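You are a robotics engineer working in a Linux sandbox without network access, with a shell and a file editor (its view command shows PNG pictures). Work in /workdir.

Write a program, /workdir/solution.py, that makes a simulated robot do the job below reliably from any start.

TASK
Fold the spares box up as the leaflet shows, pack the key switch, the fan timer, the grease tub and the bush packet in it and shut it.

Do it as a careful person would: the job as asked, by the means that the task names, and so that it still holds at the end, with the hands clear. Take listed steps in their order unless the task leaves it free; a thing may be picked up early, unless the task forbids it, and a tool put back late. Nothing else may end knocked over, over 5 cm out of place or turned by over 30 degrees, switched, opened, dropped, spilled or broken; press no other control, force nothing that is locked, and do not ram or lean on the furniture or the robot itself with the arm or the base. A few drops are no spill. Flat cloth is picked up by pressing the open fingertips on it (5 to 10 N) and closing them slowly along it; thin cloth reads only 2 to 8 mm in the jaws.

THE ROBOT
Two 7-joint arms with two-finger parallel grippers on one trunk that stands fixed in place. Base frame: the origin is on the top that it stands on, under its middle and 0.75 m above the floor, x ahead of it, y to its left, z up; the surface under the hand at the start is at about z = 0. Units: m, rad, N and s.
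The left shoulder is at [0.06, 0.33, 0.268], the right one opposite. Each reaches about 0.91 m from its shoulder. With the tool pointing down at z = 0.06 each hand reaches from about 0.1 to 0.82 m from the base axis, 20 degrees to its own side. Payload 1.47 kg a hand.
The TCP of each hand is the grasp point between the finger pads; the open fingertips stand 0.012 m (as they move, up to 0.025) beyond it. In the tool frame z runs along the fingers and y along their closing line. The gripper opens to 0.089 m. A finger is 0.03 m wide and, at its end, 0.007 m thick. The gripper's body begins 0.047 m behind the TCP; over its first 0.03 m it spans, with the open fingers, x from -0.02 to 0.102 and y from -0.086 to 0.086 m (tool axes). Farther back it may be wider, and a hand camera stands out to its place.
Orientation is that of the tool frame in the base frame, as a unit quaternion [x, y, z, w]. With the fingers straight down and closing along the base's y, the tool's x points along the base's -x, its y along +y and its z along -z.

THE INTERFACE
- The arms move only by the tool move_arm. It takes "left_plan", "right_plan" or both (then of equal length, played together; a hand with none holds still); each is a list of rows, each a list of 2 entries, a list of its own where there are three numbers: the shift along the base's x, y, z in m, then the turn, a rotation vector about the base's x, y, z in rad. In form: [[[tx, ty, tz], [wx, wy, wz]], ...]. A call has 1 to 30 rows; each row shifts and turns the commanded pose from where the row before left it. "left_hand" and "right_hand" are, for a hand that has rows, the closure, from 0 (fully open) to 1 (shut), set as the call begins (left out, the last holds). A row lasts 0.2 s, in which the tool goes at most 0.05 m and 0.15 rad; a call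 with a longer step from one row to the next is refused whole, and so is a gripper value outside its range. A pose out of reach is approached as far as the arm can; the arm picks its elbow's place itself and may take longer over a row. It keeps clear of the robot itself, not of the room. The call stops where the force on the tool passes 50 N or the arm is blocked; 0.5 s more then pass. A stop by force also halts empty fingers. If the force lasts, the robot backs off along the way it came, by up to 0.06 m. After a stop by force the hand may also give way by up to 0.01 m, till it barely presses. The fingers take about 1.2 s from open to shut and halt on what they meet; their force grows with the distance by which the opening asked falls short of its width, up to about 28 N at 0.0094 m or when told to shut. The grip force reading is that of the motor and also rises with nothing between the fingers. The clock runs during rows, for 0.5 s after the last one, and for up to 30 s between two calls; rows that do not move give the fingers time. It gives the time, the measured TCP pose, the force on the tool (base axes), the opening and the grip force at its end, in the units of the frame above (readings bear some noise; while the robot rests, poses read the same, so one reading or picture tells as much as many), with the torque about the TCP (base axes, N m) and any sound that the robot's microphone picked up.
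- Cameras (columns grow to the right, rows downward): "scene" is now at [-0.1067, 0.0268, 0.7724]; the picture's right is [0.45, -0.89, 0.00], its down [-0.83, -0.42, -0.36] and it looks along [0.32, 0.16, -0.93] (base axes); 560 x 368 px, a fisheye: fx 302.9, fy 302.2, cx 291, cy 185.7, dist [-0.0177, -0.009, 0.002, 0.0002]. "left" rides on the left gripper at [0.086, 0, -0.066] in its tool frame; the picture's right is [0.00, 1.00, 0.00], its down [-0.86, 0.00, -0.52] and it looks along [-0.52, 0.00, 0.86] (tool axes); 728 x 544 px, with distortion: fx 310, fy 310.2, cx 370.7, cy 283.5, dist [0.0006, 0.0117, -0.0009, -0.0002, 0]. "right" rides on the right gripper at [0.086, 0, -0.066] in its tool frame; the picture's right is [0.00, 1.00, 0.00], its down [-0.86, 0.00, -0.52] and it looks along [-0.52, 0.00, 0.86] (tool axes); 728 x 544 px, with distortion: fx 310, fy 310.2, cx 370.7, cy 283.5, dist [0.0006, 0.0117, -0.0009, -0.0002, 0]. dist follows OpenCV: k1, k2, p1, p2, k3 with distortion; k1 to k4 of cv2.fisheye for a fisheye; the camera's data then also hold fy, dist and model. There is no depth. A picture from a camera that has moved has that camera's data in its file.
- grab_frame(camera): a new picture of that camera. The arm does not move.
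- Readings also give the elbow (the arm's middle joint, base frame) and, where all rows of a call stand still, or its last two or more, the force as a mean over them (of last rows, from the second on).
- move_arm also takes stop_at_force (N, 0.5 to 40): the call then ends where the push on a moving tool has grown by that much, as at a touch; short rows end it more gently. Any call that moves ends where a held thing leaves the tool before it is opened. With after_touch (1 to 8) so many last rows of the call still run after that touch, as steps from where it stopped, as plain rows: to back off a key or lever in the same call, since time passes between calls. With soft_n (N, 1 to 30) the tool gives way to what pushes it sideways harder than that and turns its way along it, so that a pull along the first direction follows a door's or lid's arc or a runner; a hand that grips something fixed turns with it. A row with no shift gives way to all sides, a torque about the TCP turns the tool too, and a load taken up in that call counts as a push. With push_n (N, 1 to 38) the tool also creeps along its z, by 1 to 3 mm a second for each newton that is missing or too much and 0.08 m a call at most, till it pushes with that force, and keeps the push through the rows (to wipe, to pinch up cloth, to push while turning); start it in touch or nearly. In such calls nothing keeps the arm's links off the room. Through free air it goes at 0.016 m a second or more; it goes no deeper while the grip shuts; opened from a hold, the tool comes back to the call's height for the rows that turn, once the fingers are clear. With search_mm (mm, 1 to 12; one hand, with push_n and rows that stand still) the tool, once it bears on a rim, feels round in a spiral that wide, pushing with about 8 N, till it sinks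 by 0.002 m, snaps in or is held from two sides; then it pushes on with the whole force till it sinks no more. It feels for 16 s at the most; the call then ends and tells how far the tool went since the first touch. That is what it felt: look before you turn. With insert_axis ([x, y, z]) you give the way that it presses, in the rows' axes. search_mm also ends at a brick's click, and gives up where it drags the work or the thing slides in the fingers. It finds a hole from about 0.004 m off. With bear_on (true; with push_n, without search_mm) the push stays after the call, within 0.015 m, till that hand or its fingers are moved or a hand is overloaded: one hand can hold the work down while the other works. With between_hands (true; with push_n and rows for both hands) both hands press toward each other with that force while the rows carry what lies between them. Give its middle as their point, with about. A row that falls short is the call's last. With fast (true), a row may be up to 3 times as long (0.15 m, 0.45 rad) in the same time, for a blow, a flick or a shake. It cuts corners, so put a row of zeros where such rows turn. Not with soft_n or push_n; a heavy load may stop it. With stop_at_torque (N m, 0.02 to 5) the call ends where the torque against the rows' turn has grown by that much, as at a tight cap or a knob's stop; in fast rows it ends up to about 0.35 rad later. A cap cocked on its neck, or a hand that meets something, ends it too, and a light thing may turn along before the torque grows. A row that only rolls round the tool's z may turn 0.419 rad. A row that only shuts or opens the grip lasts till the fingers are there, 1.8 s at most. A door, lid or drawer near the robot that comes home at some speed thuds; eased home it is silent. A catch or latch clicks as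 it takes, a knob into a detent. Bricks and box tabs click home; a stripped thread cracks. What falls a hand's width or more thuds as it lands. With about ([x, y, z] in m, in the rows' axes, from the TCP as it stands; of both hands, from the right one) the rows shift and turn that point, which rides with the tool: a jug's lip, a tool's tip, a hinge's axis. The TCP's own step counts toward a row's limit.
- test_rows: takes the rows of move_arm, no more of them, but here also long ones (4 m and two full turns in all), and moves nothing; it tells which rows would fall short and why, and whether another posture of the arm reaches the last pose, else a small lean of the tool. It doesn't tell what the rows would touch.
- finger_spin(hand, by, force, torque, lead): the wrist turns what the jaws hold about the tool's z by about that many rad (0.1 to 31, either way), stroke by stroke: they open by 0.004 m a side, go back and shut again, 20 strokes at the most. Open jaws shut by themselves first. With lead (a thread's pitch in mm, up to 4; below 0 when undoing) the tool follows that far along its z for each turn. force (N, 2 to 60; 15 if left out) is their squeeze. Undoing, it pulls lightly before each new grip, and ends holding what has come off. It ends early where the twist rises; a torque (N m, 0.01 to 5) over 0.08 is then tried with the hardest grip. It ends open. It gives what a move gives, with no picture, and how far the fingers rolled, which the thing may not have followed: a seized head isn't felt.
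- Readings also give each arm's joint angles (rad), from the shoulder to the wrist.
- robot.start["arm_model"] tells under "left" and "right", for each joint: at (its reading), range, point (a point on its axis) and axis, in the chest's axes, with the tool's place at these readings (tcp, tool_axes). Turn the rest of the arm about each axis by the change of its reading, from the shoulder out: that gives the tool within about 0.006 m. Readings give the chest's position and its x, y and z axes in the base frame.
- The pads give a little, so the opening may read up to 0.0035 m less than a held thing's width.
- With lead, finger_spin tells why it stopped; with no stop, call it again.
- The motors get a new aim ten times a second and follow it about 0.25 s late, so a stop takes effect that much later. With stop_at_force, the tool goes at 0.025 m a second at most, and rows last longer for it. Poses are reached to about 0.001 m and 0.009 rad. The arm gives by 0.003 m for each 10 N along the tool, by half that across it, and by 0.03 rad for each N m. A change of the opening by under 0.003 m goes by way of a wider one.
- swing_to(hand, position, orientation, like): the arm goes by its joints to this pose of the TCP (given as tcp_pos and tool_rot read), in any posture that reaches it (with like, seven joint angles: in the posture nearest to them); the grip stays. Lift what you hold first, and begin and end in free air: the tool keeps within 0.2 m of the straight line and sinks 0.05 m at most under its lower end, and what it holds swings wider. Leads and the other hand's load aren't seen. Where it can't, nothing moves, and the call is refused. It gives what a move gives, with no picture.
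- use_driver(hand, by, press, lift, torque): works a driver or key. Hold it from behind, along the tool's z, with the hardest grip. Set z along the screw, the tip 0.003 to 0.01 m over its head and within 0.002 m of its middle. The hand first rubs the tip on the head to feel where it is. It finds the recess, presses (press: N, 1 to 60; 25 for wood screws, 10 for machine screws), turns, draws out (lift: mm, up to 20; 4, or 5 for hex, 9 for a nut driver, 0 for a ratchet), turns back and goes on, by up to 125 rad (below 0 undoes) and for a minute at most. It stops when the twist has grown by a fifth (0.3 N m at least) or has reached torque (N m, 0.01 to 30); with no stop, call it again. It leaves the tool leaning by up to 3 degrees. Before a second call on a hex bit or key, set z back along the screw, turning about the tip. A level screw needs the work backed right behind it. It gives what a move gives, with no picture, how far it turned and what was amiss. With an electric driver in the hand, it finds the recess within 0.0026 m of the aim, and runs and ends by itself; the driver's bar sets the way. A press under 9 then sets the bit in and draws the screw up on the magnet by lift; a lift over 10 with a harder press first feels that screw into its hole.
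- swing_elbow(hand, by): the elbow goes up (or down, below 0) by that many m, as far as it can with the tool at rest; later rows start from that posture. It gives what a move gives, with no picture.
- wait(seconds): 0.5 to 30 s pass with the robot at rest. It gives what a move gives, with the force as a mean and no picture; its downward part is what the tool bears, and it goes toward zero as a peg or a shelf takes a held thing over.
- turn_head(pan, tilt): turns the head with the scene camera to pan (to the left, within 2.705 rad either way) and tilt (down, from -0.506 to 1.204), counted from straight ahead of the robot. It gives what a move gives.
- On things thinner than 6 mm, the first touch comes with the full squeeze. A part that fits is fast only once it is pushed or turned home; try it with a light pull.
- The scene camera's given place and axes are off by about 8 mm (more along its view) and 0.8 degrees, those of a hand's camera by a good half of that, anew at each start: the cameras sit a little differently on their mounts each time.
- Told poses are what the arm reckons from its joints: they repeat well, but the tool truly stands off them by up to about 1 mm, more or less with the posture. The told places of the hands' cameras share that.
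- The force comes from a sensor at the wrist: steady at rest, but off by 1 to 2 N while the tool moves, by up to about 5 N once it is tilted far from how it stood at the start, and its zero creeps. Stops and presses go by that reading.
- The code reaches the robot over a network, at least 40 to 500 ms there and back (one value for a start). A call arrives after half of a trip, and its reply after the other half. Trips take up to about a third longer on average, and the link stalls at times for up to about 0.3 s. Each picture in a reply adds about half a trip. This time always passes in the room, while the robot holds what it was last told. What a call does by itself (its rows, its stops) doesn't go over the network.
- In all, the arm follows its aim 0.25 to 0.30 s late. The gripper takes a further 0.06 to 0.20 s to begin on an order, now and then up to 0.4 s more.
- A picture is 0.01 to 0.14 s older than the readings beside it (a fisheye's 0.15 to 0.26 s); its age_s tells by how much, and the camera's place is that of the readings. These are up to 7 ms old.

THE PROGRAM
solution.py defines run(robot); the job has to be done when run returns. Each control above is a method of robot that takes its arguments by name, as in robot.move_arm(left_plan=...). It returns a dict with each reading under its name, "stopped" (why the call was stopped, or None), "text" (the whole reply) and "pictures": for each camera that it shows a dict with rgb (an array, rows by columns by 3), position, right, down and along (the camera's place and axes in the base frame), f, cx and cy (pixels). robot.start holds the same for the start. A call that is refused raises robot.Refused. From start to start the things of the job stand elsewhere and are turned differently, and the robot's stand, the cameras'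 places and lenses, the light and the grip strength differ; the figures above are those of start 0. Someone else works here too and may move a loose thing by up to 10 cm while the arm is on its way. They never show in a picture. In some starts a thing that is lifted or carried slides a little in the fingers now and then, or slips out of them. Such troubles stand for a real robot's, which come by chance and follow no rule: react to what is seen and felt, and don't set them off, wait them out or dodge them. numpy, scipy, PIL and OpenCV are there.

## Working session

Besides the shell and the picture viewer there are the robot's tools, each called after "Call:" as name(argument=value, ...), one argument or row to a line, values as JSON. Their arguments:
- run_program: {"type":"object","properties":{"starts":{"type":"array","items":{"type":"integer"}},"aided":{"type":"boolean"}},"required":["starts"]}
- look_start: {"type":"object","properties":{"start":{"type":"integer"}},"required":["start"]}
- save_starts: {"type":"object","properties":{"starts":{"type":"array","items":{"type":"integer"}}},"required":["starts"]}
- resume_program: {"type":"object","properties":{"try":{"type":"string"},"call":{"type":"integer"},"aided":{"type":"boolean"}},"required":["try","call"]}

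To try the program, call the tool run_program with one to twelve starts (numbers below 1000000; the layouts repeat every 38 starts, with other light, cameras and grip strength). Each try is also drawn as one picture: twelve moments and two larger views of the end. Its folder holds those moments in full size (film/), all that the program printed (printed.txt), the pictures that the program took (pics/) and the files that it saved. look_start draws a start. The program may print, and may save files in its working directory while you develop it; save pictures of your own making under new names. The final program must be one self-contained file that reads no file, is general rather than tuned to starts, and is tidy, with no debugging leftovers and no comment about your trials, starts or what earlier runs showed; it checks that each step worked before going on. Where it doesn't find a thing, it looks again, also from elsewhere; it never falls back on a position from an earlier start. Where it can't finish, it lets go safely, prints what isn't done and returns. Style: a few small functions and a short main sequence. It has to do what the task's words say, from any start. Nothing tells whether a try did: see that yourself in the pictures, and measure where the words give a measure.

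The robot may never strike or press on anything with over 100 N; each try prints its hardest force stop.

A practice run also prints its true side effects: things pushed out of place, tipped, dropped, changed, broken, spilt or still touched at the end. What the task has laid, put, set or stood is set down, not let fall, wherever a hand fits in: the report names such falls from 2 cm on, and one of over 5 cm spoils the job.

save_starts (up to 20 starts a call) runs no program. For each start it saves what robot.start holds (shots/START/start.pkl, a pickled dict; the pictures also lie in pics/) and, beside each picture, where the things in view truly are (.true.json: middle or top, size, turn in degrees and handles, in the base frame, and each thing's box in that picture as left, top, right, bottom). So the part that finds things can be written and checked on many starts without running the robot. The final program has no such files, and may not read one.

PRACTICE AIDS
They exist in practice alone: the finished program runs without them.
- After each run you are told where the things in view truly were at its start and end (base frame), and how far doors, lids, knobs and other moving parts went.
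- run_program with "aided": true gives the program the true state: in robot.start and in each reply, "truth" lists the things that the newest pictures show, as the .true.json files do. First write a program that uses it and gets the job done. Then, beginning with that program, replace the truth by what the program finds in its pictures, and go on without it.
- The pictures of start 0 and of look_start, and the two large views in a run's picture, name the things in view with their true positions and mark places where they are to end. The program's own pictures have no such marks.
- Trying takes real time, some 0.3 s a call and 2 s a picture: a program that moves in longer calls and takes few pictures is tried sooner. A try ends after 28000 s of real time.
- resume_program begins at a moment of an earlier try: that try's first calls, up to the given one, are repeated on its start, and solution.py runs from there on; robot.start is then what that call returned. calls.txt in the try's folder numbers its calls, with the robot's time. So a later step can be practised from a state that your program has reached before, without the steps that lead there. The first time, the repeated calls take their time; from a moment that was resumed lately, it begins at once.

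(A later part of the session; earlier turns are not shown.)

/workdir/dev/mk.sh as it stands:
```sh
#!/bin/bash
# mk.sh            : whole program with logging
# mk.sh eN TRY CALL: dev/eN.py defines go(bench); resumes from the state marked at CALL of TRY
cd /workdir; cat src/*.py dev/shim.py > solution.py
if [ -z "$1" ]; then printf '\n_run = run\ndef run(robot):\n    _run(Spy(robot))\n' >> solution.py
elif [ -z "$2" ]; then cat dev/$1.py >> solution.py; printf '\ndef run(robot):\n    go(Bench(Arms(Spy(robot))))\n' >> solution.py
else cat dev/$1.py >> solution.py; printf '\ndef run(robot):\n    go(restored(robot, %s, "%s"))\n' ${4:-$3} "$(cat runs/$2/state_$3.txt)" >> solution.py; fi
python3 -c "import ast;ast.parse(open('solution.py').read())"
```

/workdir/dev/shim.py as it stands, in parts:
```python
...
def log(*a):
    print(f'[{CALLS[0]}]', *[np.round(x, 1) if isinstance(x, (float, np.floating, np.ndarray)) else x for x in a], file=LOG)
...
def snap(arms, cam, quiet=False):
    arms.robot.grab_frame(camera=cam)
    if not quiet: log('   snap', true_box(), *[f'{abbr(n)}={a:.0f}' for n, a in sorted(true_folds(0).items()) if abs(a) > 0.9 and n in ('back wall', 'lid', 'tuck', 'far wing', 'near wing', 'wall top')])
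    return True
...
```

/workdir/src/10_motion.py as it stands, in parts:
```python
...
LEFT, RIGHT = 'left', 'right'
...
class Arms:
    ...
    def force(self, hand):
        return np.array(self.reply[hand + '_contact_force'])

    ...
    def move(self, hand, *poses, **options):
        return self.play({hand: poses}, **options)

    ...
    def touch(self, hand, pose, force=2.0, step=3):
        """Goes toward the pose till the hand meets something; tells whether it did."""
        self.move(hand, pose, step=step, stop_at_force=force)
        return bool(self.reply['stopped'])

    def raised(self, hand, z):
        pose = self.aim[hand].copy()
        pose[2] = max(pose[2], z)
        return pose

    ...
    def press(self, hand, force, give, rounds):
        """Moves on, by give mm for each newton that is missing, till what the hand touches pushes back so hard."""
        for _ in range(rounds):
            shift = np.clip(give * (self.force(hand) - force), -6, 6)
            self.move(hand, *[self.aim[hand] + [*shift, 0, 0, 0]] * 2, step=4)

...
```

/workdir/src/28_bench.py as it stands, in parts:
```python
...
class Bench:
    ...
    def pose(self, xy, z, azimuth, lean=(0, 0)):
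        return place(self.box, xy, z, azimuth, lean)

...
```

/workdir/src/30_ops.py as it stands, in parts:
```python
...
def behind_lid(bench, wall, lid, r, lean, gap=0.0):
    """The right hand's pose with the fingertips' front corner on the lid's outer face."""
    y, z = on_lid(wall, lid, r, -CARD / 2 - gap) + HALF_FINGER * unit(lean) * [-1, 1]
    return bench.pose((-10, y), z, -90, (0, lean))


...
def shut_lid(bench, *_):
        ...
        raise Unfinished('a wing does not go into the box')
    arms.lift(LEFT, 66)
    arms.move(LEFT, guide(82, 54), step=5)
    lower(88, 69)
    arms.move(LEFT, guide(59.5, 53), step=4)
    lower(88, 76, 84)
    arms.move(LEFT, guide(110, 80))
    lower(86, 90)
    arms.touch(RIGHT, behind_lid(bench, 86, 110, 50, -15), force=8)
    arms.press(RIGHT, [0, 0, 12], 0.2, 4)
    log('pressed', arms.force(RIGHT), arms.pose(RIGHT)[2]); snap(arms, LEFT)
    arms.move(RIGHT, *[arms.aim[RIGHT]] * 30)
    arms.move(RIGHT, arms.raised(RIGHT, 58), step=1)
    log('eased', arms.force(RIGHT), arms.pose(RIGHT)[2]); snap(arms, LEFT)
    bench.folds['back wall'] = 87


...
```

```bash
cd /workdir; for d in runs/055_* runs/056_*; do echo "$d: $(grep -A1 -E '\] (pressed|eased) ' $d/log.txt | tail -6 | grep -E 'snap|pressed \[[^]]*\] [0-9]|eased' | sed -E 's/\[[0-9]+\] //; s/snap \[[^]]*\]//' | tr '\n' ' ' | tr -s ' ') || $(grep 'fit q' $d/log.txt | tail -1 | grep -oE '(BW|L|T)=[0-9/-]+' | tr '\n' ' ')"; done; cat runs/056_start186/log.txt | cut -c1-200 | tail -40
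```

```text
runs/055_start151: pressed [-0.2 -0.9 8.9] 51.4 BW=89 L=92 NW=88 WT=86 eased [ 0.3 -0.5 0. ] 57.3 BW=89 L=92 NW=88 T=88 WT=86  || T=90/86 BW=88/89 L=88/92 T=79/88 
runs/055_start152: pressed [-1.1 -0.8 11.2] 51.1 BW=89 L=93 NW=88 WT=86 eased [ 0. 0.2 -0.4] 57.4 BW=89 L=93 NW=88 WT=86  || T=90/86 BW=86/89 L=89/93 T=78/87 
runs/055_start153: pressed [-0.3 -0.5 8.7] 52.2 BW=90 L=91 NW=88 WT=87 eased [-0.1 0.2 -0.4] 57.2 BW=90 L=91 NW=88 WT=87  || T=90/87 BW=86/90 L=90/91 T=78/89 
runs/055_start156: pressed [-0.7 -1.3 8.7] 51.3 BW=89 L=92 NW=88 WT=86 eased [-0.1 -0.3 -0.1] 57.0 BW=88 L=92 NW=88 WT=86  || T=90/86 BW=86/88 L=89/92 T=78/87 
runs/055_start157: pressed [-0.9 -1.2 9.7] 51.0 BW=89 L=92 NW=88 WT=85 eased [-0.9 0.6 0.5] 58.0 BW=89 L=93 NW=88 WT=85  || T=90/85 BW=87/89 L=89/93 T=78/87 
runs/055_start163: pressed [-1.2 0. 9.3] 50.8 BW=90 L=92 NW=90 WT=86 eased [ 0. 0.4 -0.5] 57.5 BW=88 L=93 NW=90 WT=86  || T=90/86 BW=89/88 L=90/93 T=78/87 
runs/055_start165: pressed [-0.9 -1.5 9. ] 51.4 BW=89 L=92 NW=88 WT=87 eased [ 0.3 -0.1 0.2] 57.0 BW=87 L=92 NW=88 T=87 WT=87  || T=90/87 BW=86/87 L=89/92 T=79/87 
runs/055_start168: pressed [-1.3 0.3 9.1] 51.5 BW=89 L=94 NW=89 WT=85 eased [0.1 0.3 0.3] 57.3 BW=87 L=94 NW=89 WT=85  || T=90/85 BW=87/87 L=90/94 T=79/86 
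runs/055_start173: pressed [-0.3 -0.7 8.3] 51.5 BW=90 L=91 NW=88 WT=87 eased [ 0.2 0. -0.4] 57.1 BW=90 L=91 NW=88 WT=87  || T=90/87 BW=86/90 L=90/91 T=78/89 
runs/055_start177: pressed [-1. -0.4 9.4] 51.7 BW=89 L=92 NW=88 WT=86 eased [ 0. -0.6 -0.6] 56.3 BW=89 L=92 NW=88 WT=86  || T=90/86 BW=87/89 L=89/92 T=78/88 
runs/055_start179: pressed [-0.7 -0.5 9.2] 51.1 BW=89 L=94 NW=88 WT=87 eased [ 0.1 -0.9 -0.6] 57.8 BW=88 L=94 NW=88 WT=87  || T=90/87 BW=83/88 L=98/94 T=79/86 
runs/055_start186: pressed [-0.9 -0.2 10.3] 51.0 BW=91 L=92 NW=91 WT=85 eased [0.3 1.2 0.5] 57.0 BW=87 L=91 NW=91 T=88 WT=85  || T=90/85 BW=89/87 L=90/91 T=79/88 
runs/056_start186: pressed [-2. -0.1 12.5] 50.6 BW=88 L=94 NW=91 WT=85 eased [0.2 1.3 0.8] 58.0 BW=87 L=95 NW=91 WT=85  || T=90/85 BW=87/87 L=89/95 T=79/84 
[574] under [1.4 2.8 1.8] [ 341.3 -184.2  130.9  -91.9   -0.8  -39.7]
[575] behind [1.5 2.1 2. ]
[576] upright [0.4 0.8 1.1]
[577]    snap [358. -24.  -2.] BW=83 L=34 NW=91 T=78 WT=85
[578] lower 58 [ 0.6 -0.7  2.4] [-5.3  2.4 17.2]
[579]    snap [358. -24.  -2.] BW=91 L=56 NW=91 T=78 WT=85
[582] lower 69 [0.1 1.1 3.1] [ 0.3 -0.5 -0.7]
[583]    snap [358. -24.  -2.] BW=91 L=63 NW=91 T=78 WT=85
[585] lower 84 [-2.9 -1.8 12. ] [ 0.4  1.4 -0.5]
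[586]    snap [358. -24.  -2.] BW=91 L=78 NW=91 T=101 WT=85
[588] lower 90 [-0.5  1.2  9.3] [ 0.5 -0.3 -0.7]
[589]    snap [358. -24.  -2.] BW=90 L=90 NW=91 T=90 WT=85
[594] pressed [-0.9 -0.6 11.1] 50.9
[595]    snap [358. -23.  -2.] BW=89 L=93 NW=91 WT=85
[597] eased [0.3 1.1 0.4] 57.8
[598]    snap [359. -23.  -2.] BW=88 L=93 NW=91 WT=85
[602] scan 410 439
[602]   fit q=90 [358.9 -21.7  -2.2] err [-0.1  1.3 -0.2] FS=93 NS=92 FFE=90/90 NFE=90/90 FBE=98 NBE=90 FW=91/89 WT=90/85 IW=90/94 BW=88/88 L=88/93 FW=85/88 NW=90/91 T=79/86
[602] == lid t=1066
[608] pressed [-3.   2.5 11.9] [392.7  55.9  46.1  87.6   5.   12.3]
[609] bear [-5.8  4.  18.5] [392.8  55.2  45.9  87.6   5.1  12.5]
[611] under [1.5 2.2 2.3] [349.5   8.2  57.8 -92.1  -1.3 -40.1]
[612] behind [1.2 2.7 1.7]
[613] upright [0.5 1.5 0.8]
[614]    snap [359. -24.  -2.] BW=87 FW=88 L=93 T=87 WT=85
[615] lower 58 [0.4 1.1 0.5] [-4.5  2.8 17.3]
[616]    snap [359. -24.  -2.] BW=87 L=93 T=87 WT=85
[619] lower 69 [0.2 1.2 0.7] [-0.1  0.3 -0.7]
[620]    snap [359. -24.  -2.] BW=87 L=93 NW=91 T=87 WT=85
[622] lower 84 [0.2 1.6 1.6] [ 0.4 -0.1 -1. ]
[623]    snap [359. -24.  -2.] BW=87 L=93 NW=91 T=87 WT=85
[625] lower 90 [-1.7  1.7  7. ] [ 0.3 -0.1 -0.8]
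[626]    snap [359. -24.  -2.] BW=87 L=94 NW=91 WT=85
[631] pressed [-2.  -0.1 12.5] 50.6
[632]    snap [360. -24.  -2.] BW=88 L=94 NW=91 WT=85
[634] eased [0.2 1.3 0.8] 58.0
[635]    snap [360. -23.  -2.] BW=87 L=95 NW=91 WT=85
[639] scan 375 363
[639]   fit q=91 [361.2 -21.   -2.3] err [ 1.2  2.  -0.3] FS=90 NS=92 FFE=90/90 NFE=90/90 FBE=98 NBE=90 FW=92/89 WT=90/85 IW=90/94 BW=87/87 L=89/95 FW=85/88 NW=90/91 T=79/84
[639] DONE
```

```bash
cd /workdir; python3 - <<'E'
p='src/30_ops.py'; s=open(p).read()
old=s[s.index("    arms.touch(RIGHT, behind_lid(bench, 86, 110, 50, -15), force=8)"):s.index("    bench.folds['back wall'] = 87")]
new='''    for _ in range(2):
        arms.touch(RIGHT, behind_lid(bench, 86, 110, 50, -15), force=8)
        arms.press(RIGHT, [0, 0, 12], 0.2, 4)
        log('pressed', arms.force(RIGHT), arms.pose(RIGHT)[2]); snap(arms, LEFT)
        arms.move(RIGHT, *[arms.aim[RIGHT]] * 30)
        arms.move(RIGHT, arms.raised(RIGHT, 58), step=1)
        log('eased', arms.force(RIGHT), arms.pose(RIGHT)[2]); snap(arms, LEFT)
'''
s=s.replace(old,new); open(p,'w').write(s)
E
bash dev/mk.sh
```

```text
(no output)
```

Call:
run_program(
  starts=[219,409,447,286,294,186],
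  aided=true,
)

```text
start 219: the program ran to its end; ended at 1261 s after 687 calls; force stops 2, the hardest at 57 N; side effects: none; picture: runs/058_start219/film.png
truly, at the start (base frame, m): spares box middle [0.129, -0.16, 0.002], turned -88.0 degrees; key switch middle [0.305, 0.176, 0.022], turned 165.0 degrees; spares box inside top [0.131, -0.16, 0.003], turned -88.0 degrees; fan timer middle [0.297, 0.085, 0.024], turned 165.0 degrees; grease tub middle [0.204, 0.104, 0.022], turned 165.0 degrees; bush packet middle [0.21, 0.195, 0.019], turned -105.0 degrees; box leaflet middle [0.535, -0.149, 0.133], turned -102.0 degrees; spares box lid flap middle [0.396, -0.152, 0.002], turned to 0.0 degrees (shut 90.0, open 0.0); spares box left lid wing middle [0.312, -0.055, 0.002], turned to 0.0 degrees (shut 90.0, open 0.0); spares box lid middle [0.312, -0.154, 0.002], turned to 0.0 degrees (shut 90.0, open 0.0); rim cap middle [0.392, 0.185, 0.645], turned -90.0 degrees; rim cap middle [0.392, 0.14, 0.645], turned -90.0 degrees; rim cap middle [0.392, 0.23, 0.645], turned -90.0 degrees; spares tray middle [0.259, 0.136, 0.007], turned 165.0 degrees; spares box back wall middle [0.223, -0.157, 0.002], turned to -0.0 degrees (shut 90.0, open 0.0); spares box left back ear middle [0.219, -0.048, 0.002], turned to 0.0 degrees (shut 90.0, open 0.0)
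truly, at the end (base frame, m): spares box middle [0.295, -0.159, 0.002], turned -180.0 degrees; key switch middle [0.237, -0.173, 0.017], turned -92.0 degrees; spares box inside top [0.295, -0.161, 0.003], turned -180.0 degrees; fan timer middle [0.287, -0.199, 0.019], turned -176.0 degrees; grease tub middle [0.282, 0.004, 0.022], turned 176.0 degrees; bush packet middle [0.346, -0.173, 0.014], turned 90.0 degrees; spares box lid flap middle [0.295, -0.342, 0.146], turned to 76.3 degrees (shut 90.0, open 0.0); spares box lid middle [0.295, -0.309, 0.081], turned to 8.1 degrees (shut 90.0, open 0.0); spares box right lid wing middle [0.212, -0.298, 0.094], turned to 87.3 degrees (shut 90.0, open 0.0); spares box left lid wing middle [0.378, -0.298, 0.094], turned to 87.2 degrees (shut 90.0, open 0.0); spares box wall top middle [0.295, -0.09, 0.047], turned to 84.4 degrees (shut 90.0, open 0.0); spares box inner wall middle [0.295, -0.094, 0.025], turned to 94.6 degrees (shut 90.0, open 0.0); spares box front wall middle [0.295, -0.087, 0.024], turned to 89.4 degrees (shut 90.0, open 0.0); spares box right front ear middle [0.237, -0.091, 0.025], turned to 89.6 degrees (shut 90.0, open 0.0); spares box left front ear middle [0.353, -0.091, 0.025], turned to 89.6 degrees (shut 90.0, open 0.0); spares box back wall middle [0.295, -0.248, 0.016], turned to 40.5 degrees (shut 90.0, open 0.0)
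truly, parts that move: spares box lid flap turns from 90 (shut) to 0 (open) degrees: 0 at the start, 0 to 135.8 on the way, 76.3 at the end; spares box left lid wing turns from 90 (shut) to 0 (open) degrees: 0 at the start, 0 to 149.3 on the way, 87.2 at the end; spares box lid turns from 90 (shut) to 0 (open) degrees: 0 at the start, -0.2 to 22.3 on the way, 8.1 at the end; spares box back wall turns from 90 (shut) to 0 (open) degrees: -0 at the start, -0.8 to 90.6 on the way, 40.5 at the end; spares box left back ear turns from 90 (shut) to 0 (open) degrees: 0 at the start, -28 to 168.6 on the way, 95.9 at the end; spares box right lid wing turns from 90 (shut) to 0 (open) degrees: 0 at the start, 0 to 148.8 on the way, 87.3 at the end; spares box right back ear turns from 90 (shut) to 0 (open) degrees: 0 at the start, -26.9 to 160.6 on the way, 91.3 at the end; spares box left side turns from 90 (shut) to 0 (open) degrees: 0 at the start, -0.1 to 146.8 on the way, 89 at the end
Stopped, as the grease tub could not be packed. Not done: pack it, shut it.

start 409: the program ran to its end; ended at 1080 s after 608 calls; force stops 1, the hardest at 50 N; side effects: none; picture: runs/058_start409/film.png
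truly, at the start (base frame, m): spares box middle [0.129, -0.16, 0.002], turned -88.0 degrees; key switch middle [0.305, 0.176, 0.022], turned 165.0 degrees; spares box inside top [0.131, -0.16, 0.003], turned -88.0 degrees; fan timer middle [0.297, 0.085, 0.024], turned 165.0 degrees; grease tub middle [0.204, 0.104, 0.022], turned 165.0 degrees; bush packet middle [0.21, 0.195, 0.019], turned -105.0 degrees; spares box left lid wing middle [0.312, -0.055, 0.002], turned to 0.0 degrees (shut 90.0, open 0.0); box leaflet middle [0.535, -0.149, 0.133], turned -102.0 degrees; spares box left back ear middle [0.219, -0.048, 0.002], turned to 0.0 degrees (shut 90.0, open 0.0); spares box lid middle [0.312, -0.154, 0.002], turned to 0.0 degrees (shut 90.0, open 0.0); spares tray middle [0.259, 0.136, 0.007], turned 165.0 degrees; spares box lid flap middle [0.396, -0.152, 0.002], turned to 0.0 degrees (shut 90.0, open 0.0); spares box back wall middle [0.223, -0.157, 0.002], turned to -0.0 degrees (shut 90.0, open 0.0); fan vane middle [0.392, -0.07, 0.655], turned 0.0 degrees; fan vane middle [0.392, 0.0, 0.655], turned 0.0 degrees; rim cap middle [0.392, 0.23, 0.645], turned -90.0 degrees
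truly, at the end (base frame, m): spares box inside top [0.341, -0.081, 0.003], turned 169.0 degrees; spares box wall top middle [0.354, -0.012, 0.047], turned to 84.2 degrees (shut 90.0, open 0.0); spares box lid middle [0.34, -0.086, 0.043], turned to 95.0 degrees (shut 90.0, open 0.0); spares box inner wall middle [0.354, -0.016, 0.025], turned to 94.9 degrees (shut 90.0, open 0.0); spares box front wall middle [0.355, -0.009, 0.024], turned to 89.4 degrees (shut 90.0, open 0.0); spares box lid flap middle [0.353, -0.02, 0.022], turned to 84.7 degrees (shut 90.0, open 0.0); spares box back wall middle [0.328, -0.15, 0.024], turned to 87.8 degrees (shut 90.0, open 0.0); spares box right lid wing middle [0.259, -0.068, 0.026], turned to 87.6 degrees (shut 90.0, open 0.0); spares box left lid wing middle [0.422, -0.099, 0.026], turned to 87.6 degrees (shut 90.0, open 0.0); spares box right side middle [0.256, -0.063, 0.024], turned to 89.7 degrees (shut 90.0, open 0.0); spares box left side middle [0.427, -0.095, 0.024], turned to 89.8 degrees (shut 90.0, open 0.0); box leaflet middle [0.547, -0.149, 0.133], turned -99.0 degrees; spares tray middle [0.259, 0.136, 0.007], turned 165.0 degrees; rim cap middle [0.392, -0.28, 0.645], turned -90.0 degrees; fan vane middle [0.392, 0.0, 0.655], turned 0.0 degrees; fan vane middle [0.392, -0.07, 0.655], turned 0.0 degrees
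truly, parts that move: spares box left lid wing turns from 90 (shut) to 0 (open) degrees: 0 at the start, 0 to 149.5 on the way, 87.6 at the end; spares box left back ear turns from 90 (shut) to 0 (open) degrees: 0 at the start, -28 to 168.2 on the way, 92.7 at the end; spares box lid turns from 90 (shut) to 0 (open) degrees: 0 at the start, -0.2 to 95 on the way, 95 at the end; spares box lid flap turns from 90 (shut) to 0 (open) degrees: 0 at the start, 0 to 136 on the way, 84.7 at the end; spares box back wall turns from 90 (shut) to 0 (open) degrees: -0 at the start, -0.8 to 90.8 on the way, 87.8 at the end; spares box left side turns from 90 (shut) to 0 (open) degrees: 0 at the start, -0.1 to 146.9 on the way, 89.8 at the end; spares box right lid wing turns from 90 (shut) to 0 (open) degrees: 0 at the start, -0.1 to 147 on the way, 87.6 at the end; spares box right back ear turns from 90 (shut) to 0 (open) degrees: 0 at the start, -26.4 to 160.2 on the way, 90.3 at the end

start 447: the program ran to its end; ended at 1198 s after 574 calls; force stops 0; side effects: none; picture: runs/058_start447/film.png
truly, at the start (base frame, m): spares box middle [0.129, -0.16, 0.002], turned -88.0 degrees; key switch middle [0.305, 0.176, 0.022], turned 165.0 degrees; spares box inside top [0.131, -0.16, 0.003], turned -88.0 degrees; fan timer middle [0.297, 0.085, 0.024], turned 165.0 degrees; grease tub middle [0.204, 0.104, 0.022], turned 165.0 degrees; bush packet middle [0.21, 0.195, 0.019], turned -105.0 degrees; box leaflet middle [0.535, -0.149, 0.133], turned -102.0 degrees; spares box lid flap middle [0.396, -0.152, 0.002], turned to 0.0 degrees (shut 90.0, open 0.0); spares box left lid wing middle [0.312, -0.055, 0.002], turned to 0.0 degrees (shut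 90.0, open 0.0); spares box lid middle [0.312, -0.154, 0.002], turned to 0.0 degrees (shut 90.0, open 0.0); spares tray middle [0.259, 0.136, 0.007], turned 165.0 degrees; spares box right lid wing middle [0.318, -0.253, 0.002], turned to 0.0 degrees (shut 90.0, open 0.0); spares box left back ear middle [0.219, -0.048, 0.002], turned to 0.0 degrees (shut 90.0, open 0.0); rim cap middle [0.392, 0.185, 0.645], turned -90.0 degrees; rim cap middle [0.392, 0.14, 0.645], turned -90.0 degrees; spares box back wall middle [0.223, -0.157, 0.002], turned to -0.0 degrees (shut 90.0, open 0.0)
truly, at the end (base frame, m): spares box inside top [0.33, -0.091, 0.003], turned 169.0 degrees; spares box wall top middle [0.343, -0.022, 0.047], turned to 85.9 degrees (shut 90.0, open 0.0); spares box lid middle [0.329, -0.096, 0.043], turned to 94.6 degrees (shut 90.0, open 0.0); spares box inner wall middle [0.342, -0.026, 0.025], turned to 93.1 degrees (shut 90.0, open 0.0); spares box front wall middle [0.343, -0.019, 0.024], turned to 89.4 degrees (shut 90.0, open 0.0); spares box lid flap middle [0.341, -0.03, 0.022], turned to 85.1 degrees (shut 90.0, open 0.0); spares box back wall middle [0.317, -0.16, 0.024], turned to 88.1 degrees (shut 90.0, open 0.0); spares box right lid wing middle [0.248, -0.078, 0.026], turned to 87.6 degrees (shut 90.0, open 0.0); spares box left lid wing middle [0.41, -0.109, 0.026], turned to 87.7 degrees (shut 90.0, open 0.0); spares box right side middle [0.245, -0.073, 0.024], turned to 89.6 degrees (shut 90.0, open 0.0); spares box left side middle [0.415, -0.105, 0.024], turned to 89.9 degrees (shut 90.0, open 0.0); box leaflet middle [0.537, -0.148, 0.133], turned -101.0 degrees; spares tray middle [0.259, 0.136, 0.007], turned 165.0 degrees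; rim cap middle [0.392, -0.28, 0.645], turned -90.0 degrees; fan vane middle [0.392, -0.07, 0.655], turned 0.0 degrees; fan vane middle [0.392, 0.0, 0.655], turned 0.0 degrees
truly, parts that move: spares box lid flap turns from 90 (shut) to 0 (open) degrees: 0 at the start, 0 to 135.5 on the way, 85.1 at the end; spares box left lid wing turns from 90 (shut) to 0 (open) degrees: 0 at the start, 0 to 149.5 on the way, 87.7 at the end; spares box lid turns from 90 (shut) to 0 (open) degrees: 0 at the start, -0.1 to 94.6 on the way, 94.6 at the end; spares box right lid wing turns from 90 (shut) to 0 (open) degrees: 0 at the start, 0 to 147.8 on the way, 87.6 at the end; spares box left back ear turns from 90 (shut) to 0 (open) degrees: 0 at the start, -27.9 to 169.1 on the way, 94.6 at the end; spares box back wall turns from 90 (shut) to 0 (open) degrees: -0 at the start, -0.7 to 90.8 on the way, 88.1 at the end; spares box left side turns from 90 (shut) to 0 (open) degrees: 0 at the start, -0.1 to 146.6 on the way, 89.9 at the end; spares box right back ear turns from 90 (shut) to 0 (open) degrees: 0 at the start, -27.9 to 157.2 on the way, 89.4 at the end

start 286: the program ran to its end; ended at 1027 s after 541 calls; force stops 0; side effects: none; picture: runs/058_start286/film.png
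truly, at the start (base frame, m): spares box middle [0.208, 0.154, 0.002], turned -175.0 degrees; key switch middle [0.173, 0.508, 0.022], turned -3.0 degrees; spares box inside top [0.208, 0.152, 0.003], turned -175.0 degrees; fan timer middle [0.163, 0.599, 0.024], turned -3.0 degrees; grease tub middle [0.258, 0.599, 0.022], turned -3.0 degrees; bush packet middle [0.27, 0.508, 0.019], turned 87.0 degrees; spares box left lid wing middle [0.323, -0.023, 0.002], turned to 0.0 degrees (shut 90.0, open 0.0); spares box left back ear middle [0.325, 0.07, 0.002], turned to 0.0 degrees (shut 90.0, open 0.0); spares box lid middle [0.224, -0.029, 0.002], turned to 0.0 degrees (shut 90.0, open 0.0); spares box back wall middle [0.216, 0.06, 0.002], turned to -0.0 degrees (shut 90.0, open 0.0); rim cap middle [0.442, 0.025, 0.645], turned -90.0 degrees; rim cap middle [0.442, -0.02, 0.645], turned -90.0 degrees; rim cap middle [0.442, 0.07, 0.645], turned -90.0 degrees; spares box left side middle [0.317, 0.163, 0.002], turned to 0.0 degrees (shut 90.0, open 0.0); spares box lid flap middle [0.231, -0.113, 0.002], turned to 0.0 degrees (shut 90.0, open 0.0); hub cap middle [0.44, -0.085, 0.649], turned -90.0 degrees
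truly, at the end (base frame, m): spares box inside top [0.352, 0.193, 0.003], turned -180.0 degrees; spares box wall top middle [0.352, 0.264, 0.047], turned to 86.4 degrees (shut 90.0, open 0.0); spares box lid middle [0.352, 0.188, 0.043], turned to 95.0 degrees (shut 90.0, open 0.0); spares box inner wall middle [0.352, 0.26, 0.025], turned to 92.7 degrees (shut 90.0, open 0.0); spares box front wall middle [0.352, 0.267, 0.024], turned to 89.4 degrees (shut 90.0, open 0.0); spares box lid flap middle [0.352, 0.255, 0.022], turned to 84.6 degrees (shut 90.0, open 0.0); spares box back wall middle [0.352, 0.122, 0.024], turned to 87.7 degrees (shut 90.0, open 0.0); spares box right lid wing middle [0.269, 0.19, 0.026], turned to 87.6 degrees (shut 90.0, open 0.0); spares box left lid wing middle [0.435, 0.19, 0.026], turned to 87.6 degrees (shut 90.0, open 0.0); spares box right side middle [0.265, 0.195, 0.024], turned to 89.6 degrees (shut 90.0, open 0.0); spares box left side middle [0.439, 0.195, 0.024], turned to 89.7 degrees (shut 90.0, open 0.0); box leaflet middle [0.598, 0.246, 0.133], turned -94.0 degrees; blue work shorts middle [0.39, -0.255, 0.029], its own corners (two of the hem, then the upper outer ends) [[0.356, -0.301, 0.002], [0.452, -0.29, 0.001], [0.458, -0.295, 0.035], [0.391, -0.342, 0.001]], the middle of its top edge [0.479, -0.243, 0.055], 24% lying open; rim cap middle [0.442, 0.025, 0.645], turned -90.0 degrees; rim cap middle [0.442, 0.07, 0.645], turned -90.0 degrees; rim cap middle [0.442, -0.02, 0.645], turned -90.0 degrees
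truly, parts that move: spares box left lid wing turns from 90 (shut) to 0 (open) degrees: 0 at the start, 0 to 149.2 on the way, 87.6 at the end; spares box left back ear turns from 90 (shut) to 0 (open) degrees: 0 at the start, -26.3 to 165.3 on the way, 89.6 at the end; spares box lid turns from 90 (shut) to 0 (open) degrees: 0 at the start, -0.3 to 95 on the way, 95 at the end; spares box back wall turns from 90 (shut) to 0 (open) degrees: -0 at the start, -0.8 to 90.7 on the way, 87.7 at the end; spares box left side turns from 90 (shut) to 0 (open) degrees: 0 at the start, -0.1 to 145.7 on the way, 89.7 at the end; spares box lid flap turns from 90 (shut) to 0 (open) degrees: 0 at the start, 0 to 134.3 on the way, 84.6 at the end; spares box right lid wing turns from 90 (shut) to 0 (open) degrees: 0 at the start, 0 to 147.1 on the way, 87.6 at the end; spares box right back ear turns from 90 (shut) to 0 (open) degrees: 0 at the start, -23 to 150.8 on the way, 89.4 at the end

start 294: the program ran to its end; ended at 1021 s after 572 calls; force stops 0; side effects: none; picture: runs/058_start294/film.png
truly, at the start (base frame, m): spares box middle [0.119, 0.163, 0.002], turned -175.0 degrees; key switch middle [0.253, 0.646, 0.022], turned -175.0 degrees; spares box inside top [0.119, 0.162, 0.003], turned -175.0 degrees; fan timer middle [0.276, 0.557, 0.024], turned -175.0 degrees; grease tub middle [0.181, 0.544, 0.022], turned -175.0 degrees; bush packet middle [0.156, 0.632, 0.019], turned -85.0 degrees; box leaflet middle [0.59, 0.199, 0.133], turned -93.0 degrees; spares tray middle [0.222, 0.593, 0.007], turned -175.0 degrees; spares box left back ear middle [0.236, 0.08, 0.002], turned to 0.0 degrees (shut 90.0, open 0.0); spares box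 left lid wing middle [0.234, -0.013, 0.002], turned to 0.0 degrees (shut 90.0, open 0.0); rim cap middle [0.442, 0.07, 0.645], turned -90.0 degrees; spares box left side middle [0.228, 0.173, 0.002], turned to 0.0 degrees (shut 90.0, open 0.0); rim cap middle [0.442, 0.025, 0.645], turned -90.0 degrees; rim cap middle [0.442, -0.02, 0.645], turned -90.0 degrees; spinner nut middle [0.522, 0.125, 0.649], turned -90.0 degrees; fan vane middle [0.442, 0.14, 0.655], turned 0.0 degrees
truly, at the end (base frame, m): spares box inside top [0.355, 0.196, 0.003], turned 179.0 degrees; spares box wall top middle [0.356, 0.266, 0.047], turned to 86.7 degrees (shut 90.0, open 0.0); spares box lid middle [0.355, 0.192, 0.045], turned to 92.6 degrees (shut 90.0, open 0.0); spares box inner wall middle [0.356, 0.262, 0.025], turned to 92.4 degrees (shut 90.0, open 0.0); spares box lid flap middle [0.356, 0.258, 0.024], turned to 87.4 degrees (shut 90.0, open 0.0); spares box front wall middle [0.356, 0.269, 0.024], turned to 89.4 degrees (shut 90.0, open 0.0); spares box back wall middle [0.354, 0.126, 0.024], turned to 89.0 degrees (shut 90.0, open 0.0); spares box right lid wing middle [0.272, 0.195, 0.028], turned to 87.6 degrees (shut 90.0, open 0.0); spares box left lid wing middle [0.438, 0.193, 0.028], turned to 87.6 degrees (shut 90.0, open 0.0); spares box right side middle [0.268, 0.198, 0.024], turned to 89.3 degrees (shut 90.0, open 0.0); spares box left side middle [0.442, 0.197, 0.024], turned to 89.5 degrees (shut 90.0, open 0.0); box leaflet middle [0.59, 0.199, 0.133], turned -93.0 degrees; blue work shorts middle [0.39, -0.255, 0.029], its own corners (two of the hem, then the upper outer ends) [[0.356, -0.301, 0.002], [0.452, -0.29, 0.001], [0.458, -0.296, 0.035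], [0.391, -0.342, 0.001]], the middle of its top edge [0.479, -0.243, 0.055], 24% lying open; rim cap middle [0.442, 0.025, 0.645], turned -90.0 degrees; rim cap middle [0.442, 0.07, 0.645], turned -90.0 degrees; rim cap middle [0.442, -0.02, 0.645], turned -90.0 degrees
truly, parts that move: spares box left back ear turns from 90 (shut) to 0 (open) degrees: 0 at the start, -27.9 to 166.1 on the way, 94.4 at the end; spares box left lid wing turns from 90 (shut) to 0 (open) degrees: 0 at the start, -0.1 to 149.1 on the way, 87.6 at the end; spares box left side turns from 90 (shut) to 0 (open) degrees: 0 at the start, -0.1 to 146.7 on the way, 89.5 at the end; spares box back wall turns from 90 (shut) to 0 (open) degrees: -0 at the start, -0.8 to 90.7 on the way, 89 at the end; spares box lid turns from 90 (shut) to 0 (open) degrees: 0 at the start, -0.2 to 92.6 on the way, 92.6 at the end; spares box left front ear turns from 90 (shut) to 0 (open) degrees: -0 at the start, -27.9 to 170.7 on the way, 89.6 at the end; spares box lid flap turns from 90 (shut) to 0 (open) degrees: 0 at the start, 0 to 135 on the way, 87.4 at the end; spares box front wall turns from 90 (shut) to 0 (open) degrees: -0 at the start, -0 to 92.1 on the way, 89.4 at the end

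start 186: the program ran to its end; ended at 1079 s after 615 calls; force stops 1, the hardest at 51 N; side effects: none; picture: runs/058_start186/film.png
truly, at the start (base frame, m): spares box middle [0.191, -0.11, 0.002], turned -78.0 degrees; key switch middle [0.283, 0.133, 0.022], turned 76.0 degrees; spares box inside top [0.193, -0.11, 0.003], turned -78.0 degrees; fan timer middle [0.192, 0.14, 0.024], turned 76.0 degrees; grease tub middle [0.209, 0.233, 0.022], turned 76.0 degrees; bush packet middle [0.301, 0.229, 0.019], turned 166.0 degrees; spares box lid flap middle [0.453, -0.053, 0.002], turned to 0.0 degrees (shut 90.0, open 0.0); box leaflet middle [0.596, -0.239, 0.133], turned -98.0 degrees; spares box lid middle [0.37, -0.071, 0.002], turned to 0.0 degrees (shut 90.0, open 0.0); spares box right lid wing middle [0.394, -0.167, 0.002], turned to 0.0 degrees (shut 90.0, open 0.0); spares box left lid wing middle [0.352, 0.026, 0.002], turned to 0.0 degrees (shut 90.0, open 0.0); spares box back wall middle [0.284, -0.09, 0.002], turned to -0.0 degrees (shut 90.0, open 0.0); spares box right back ear middle [0.306, -0.197, 0.002], turned to 0.0 degrees (shut 90.0, open 0.0); spares tray middle [0.242, 0.179, 0.007], turned 76.0 degrees; spares box left back ear middle [0.26, 0.016, 0.002], turned to 0.0 degrees (shut 90.0, open 0.0); rim cap middle [0.442, 0.18, 0.645], turned -90.0 degrees
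truly, at the end (base frame, m): spares box inside top [0.357, -0.03, 0.003], turned 180.0 degrees; spares box wall top middle [0.358, 0.041, 0.047], turned to 85.6 degrees (shut 90.0, open 0.0); spares box lid middle [0.357, -0.035, 0.044], turned to 94.7 degrees (shut 90.0, open 0.0); spares box inner wall middle [0.358, 0.037, 0.025], turned to 93.5 degrees (shut 90.0, open 0.0); spares box front wall middle [0.358, 0.044, 0.024], turned to 89.4 degrees (shut 90.0, open 0.0); spares box lid flap middle [0.357, 0.033, 0.022], turned to 85.1 degrees (shut 90.0, open 0.0); spares box back wall middle [0.357, -0.1, 0.024], turned to 87.9 degrees (shut 90.0, open 0.0); spares box right lid wing middle [0.275, -0.032, 0.026], turned to 89.5 degrees (shut 90.0, open 0.0); spares box left lid wing middle [0.44, -0.033, 0.027], turned to 87.6 degrees (shut 90.0, open 0.0); spares box right side middle [0.271, -0.028, 0.024], turned to 89.6 degrees (shut 90.0, open 0.0); spares box left side middle [0.444, -0.028, 0.024], turned to 89.8 degrees (shut 90.0, open 0.0); box leaflet middle [0.607, -0.244, 0.133], turned -99.0 degrees; spares tray middle [0.242, 0.179, 0.007], turned 76.0 degrees; rim cap middle [0.442, 0.09, 0.645], turned -90.0 degrees; fan vane middle [0.442, -0.19, 0.655], turned 0.0 degrees; fan vane middle [0.442, 0.02, 0.655], turned 0.0 degrees
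truly, parts that move: spares box lid flap turns from 90 (shut) to 0 (open) degrees: 0 at the start, 0 to 135 on the way, 85.1 at the end; spares box lid turns from 90 (shut) to 0 (open) degrees: 0 at the start, -0.1 to 94.7 on the way, 94.7 at the end; spares box right lid wing turns from 90 (shut) to 0 (open) degrees: 0 at the start, -0.1 to 153.1 on the way, 89.5 at the end; spares box left lid wing turns from 90 (shut) to 0 (open) degrees: 0 at the start, 0 to 147.9 on the way, 87.6 at the end; spares box back wall turns from 90 (shut) to 0 (open) degrees: -0 at the start, -0.7 to 90.8 on the way, 87.9 at the end; spares box right back ear turns from 90 (shut) to 0 (open) degrees: 0 at the start, -24.7 to 158 on the way, 89.7 at the end; spares box left back ear turns from 90 (shut) to 0 (open) degrees: 0 at the start, -27.9 to 172 on the way, 93.2 at the end; spares box right side turns from 90 (shut) to 0 (open) degrees: 0 at the start, 0 to 145.2 on the way, 89.6 at the end
```

```bash
cd /workdir; awk '/== grease tub/{f=1} f' runs/058_start219/log.txt | grep -v -E 'scan|fit q' | cut -c1-190 | head -120
```

```text
[511] == grease tub t=990
[514]   thing [204. 104.  15.] 77.6
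[517]   thing [204. 108.  15.] 79.8
[519]   still 97.4
[519]   truly grease tub along/across [-3.9 -1. ] yaw 0.0 z [0.008, 0.036] tilt 0 age 0
[520] down [204. 108.  14.  75.   0.  -0.] 14.5 [-0.8  1.1  0.8]
[521] grip 45.6 [-0.6  1.3  1.5]
[523]   > stopped in row 9 (left hand): the held thing left the tool; the commanded pose is now the measured one
[523] carried 0.0 [-0.9  1.6  1. ] [260.4  -4.9  72.8  83.8   0.1   0.1]
[530]   truly grease tub along/across [77.6 16.3] yaw 8.5 z [-0.009, 0.053] tilt 83 age 0
[530] == grease tub t=1021
[533]   thing [276.  -8.  25.] 45.6
[536]   thing [280.  -8.  15.] 33.1
[538]   still 46.4
[541]   thing [280.  -8.  25.] 35.8
[543]   still 50.9
[546]   thing [280.  -4.  25.] 33.4
[548]   still 50.5
[548]   truly grease tub along/across [3.8 5.1] yaw 13.0 z [-0.009, 0.053] tilt 83 age 0
[549] down [280.  -4.   9.  55.   0.  -0.] 45.8 [-0.6  2.   2.4]
[549] carry [ 295. -160.    0.]
[552] pinch 9.6 [-0.2  0.   5.9]
[564]   truly grease tub along/across [148.2   1.7] yaw -8.1 z [-0.011, 0.056] tilt 83 age 0
[564] == bush packet t=1069
[568]   thing [208. 180. 175.] 46.6
[571]   thing [212. 196.  85.] 65.1
[574]   thing [208. 196.  70.] 76.1
[576]   still 98.6
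[576]   truly bush packet along/across [0.3 2.2] yaw 5.0 z [0.008, 0.03] tilt 0 age 0
[577] down [ 208.   196.    14.  -110.     2.4   -2.2] 15.1 [-0.6  0.9  1.3]
[578] grip 36.5 [-1.   0.9  1.3]
[580] carried 36.5 [-0.9  1.3  0.4] [ 343.7 -171.1   71.9   90.     0.3    1.1]
[581] set 1.5 36.5 [-0.9  1.4  1.8]
[587]   truly bush packet along/across [-2.7 -1.2] yaw -0.3 z [0.003, 0.025] tilt 0 age 0
[587] == grease tub t=1114
[591]   thing [284.  12.  15.] 26.7
[594]   thing [284.   8.  15.] 24.7
[600]   truly grease tub along/across [149.    2.5] yaw -8.4 z [-0.011, 0.056] tilt 83 age 0
[600] == grease tub t=1134
[604]   thing [284.  -4.  25.] 62.2
[607]   thing [284.   4.  25.] 24.3
[613]   truly grease tub along/across [148.9   2.9] yaw -8.3 z [-0.011, 0.056] tilt 83 age 0
[613] == grease tub t=1154
[616]   thing [280.  -4.  25.] 63.3
[619]   thing [284.  -4.  25.] 22.8
[624]   truly grease tub along/across [148.4   3. ] yaw -8.3 z [-0.011, 0.056] tilt 83 age 0
[624] == grease tub t=1173
[628]   thing [284.  -4.  25.] 35.9
[631]   thing [288.   0.  25.] 28.3
[633]   still 29.5
[636]   thing [288.  -4.  25.] 24.8
[642]   truly grease tub along/across [148.6   3.1] yaw -8.3 z [-0.011, 0.056] tilt 83 age 0
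[642] == grease tub t=1197
[645]   thing [284.  -4.  25.] 26.1
[648]   thing [288.   4.  25.] 28.4
[650]   still 27.5
[653]   thing [288.   0.  25.] 24.6
[659]   truly grease tub along/across [148.6   3.4] yaw -8.3 z [-0.011, 0.056] tilt 83 age 0
[659] == grease tub t=1222
[663]   thing [280.  -4.  25.] 64.3
[666]   thing [284.  -4.  25.] 48.7
[668]   still 59.7
[671]   thing [284.  -4.  25.] 46.6
[673]   still 59.1
[676]   thing [284.  -4.  25.] 46.9
[678]   still 59.1
[678]   truly grease tub along/across [-5.5  9.6] yaw -3.0 z [-0.011, 0.056] tilt 83 age 0
[679] down [284.  -4.   9. -35.   0.  -0.] 34.9 [-0.5  1.1  1. ]
[685]   truly grease tub along/across [146.2   5.6] yaw -4.3 z [-0.012, 0.056] tilt 83 age 0
[685] NOT DONE the grease tub could not be packed
```

```bash
cd /workdir; for n in 219 409 447 186; do echo "--- $n"; grep -E '==|>|carry' runs/058_start$n/log.txt | grep -v -E 'push on|touch|heard|pressed' | sed -E 's/ t=[0-9]+//' | cut -c1-150 | tr '\n' ' ' | cut -c1-2600; echo; done
```

```text
--- 219
[105] == far side [133] == near side [133] carry [ 240. -190.   -5.] [143]   > stopped in row 19 (left hand): the force on the tool passed its limit at 50 N (the readings are from after the stop) (hand on the other arm) [168]   > stopped in row 8 (left hand): the force on the tool passed its limit at 57 N (the readings are from after the stop) (hand on the other arm); [172] == near back ear [172] carry [ 295. -165.  -10.] [192] == far back ear [192] carry [ 240. -190.   -5.] [212] == far front ear [223] == near front ear [234] == near front ear [246] == front wall [246] carry [ 240. -195.   -5.] [300]   > stopped in row 3 (left hand): the held thing left the tool; the commanded pose is now the measured one [301]   > stopped in row 3 (left hand): the held thing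 left the tool; the commanded pose is now the measured one [302]   > stopped in row 2 (left hand): the held thing left the tool; the commanded pose is now the measured one [317] == far wing [317] carry [240. -80.   0.] [355] == tuck [355] carry [295. -90.   0.] [392] == near wing [420] == back wall [441] == back wall [460] == key switch [480] == fan timer [511] == grease tub [523]   > stopped in row 9 (left hand): the held thing left the tool; the commanded pose is now the measured one [530] == grease tub [549] carry [ 295. -160.    0.] [564] == bush packet [587] == grease tub [600] == grease tub [613] == grease tub [624] == grease tub [642] == grease tub [659] == grease tub 

--- 409
[119] == far side [147] == near side [147] carry [ 245. -180.    0.] [157]   > stopped in row 19 (right hand): the force on the tool passed its limit at 50 N (the readings are from after the stop) (hand on the other arm [185] == near back ear [185] carry [ 290. -160.   -5.] [205] == far back ear [205] carry [ 245. -180.    0.] [225] == far front ear [236] == near front ear [247] == near front ear [258] == front wall [258] carry [ 240. -185.    0.] [312]   > stopped in row 3 (left hand): the held thing left the tool; the commanded pose is now the measured one [327] == far wing [327] carry [245. -70.   0.] [364] == tuck [364] carry [330. -70. -10.] [401] == near wing [429] == back wall [451] == back wall [470] == key switch [489] == fan timer [519] == grease tub [539] == bush packet [562] == lid 

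--- 447
[106] == far side [134] == near side [134] carry [ 245. -180.    0.] [171] == near back ear [171] carry [ 280. -160.   -5.] [191] == far back ear [191] carry [ 245. -180.    0.] [211] == far front ear [222] == near front ear [233] == front wall [292] == far wing [292] carry [240. -70.   0.] [329] == tuck [329] carry [325. -85. -10.] [366] == near wing [394] == back wall [416] == back wall [435] == key switch [456] == fan timer [486] == grease tub [506] == bush packet [528] == lid 

--- 186
[83] == far side [111] == near side [111] carry [ 325. -165.    0.] [148] == near back ear [159] == far back ear [171] == far front ear [182] == near front ear [193] == near front ear [204] == front wall [213]   > stopped in row 5 (right hand): the force on the tool passed its limit at 51 N (the readings are from after the stop); the commanded pose is  [263] == far wing [263] carry [305. -50.   0.] [300] == tuck [300] carry [350. -25.   0.] [338] == near wing [366] == near wing [384] == back wall [405] == back wall [424] == key switch [446]   > stopped in row 1 (left hand): the held thing left the tool; the commanded pose is now the measured one [452] == key switch [475]   > stopped in row 1 (left hand): the held thing left the tool; the commanded pose is now the measured one [481] == fan timer [500] == grease tub [520] == bush packet [539] == key switch [569] == lid 
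```

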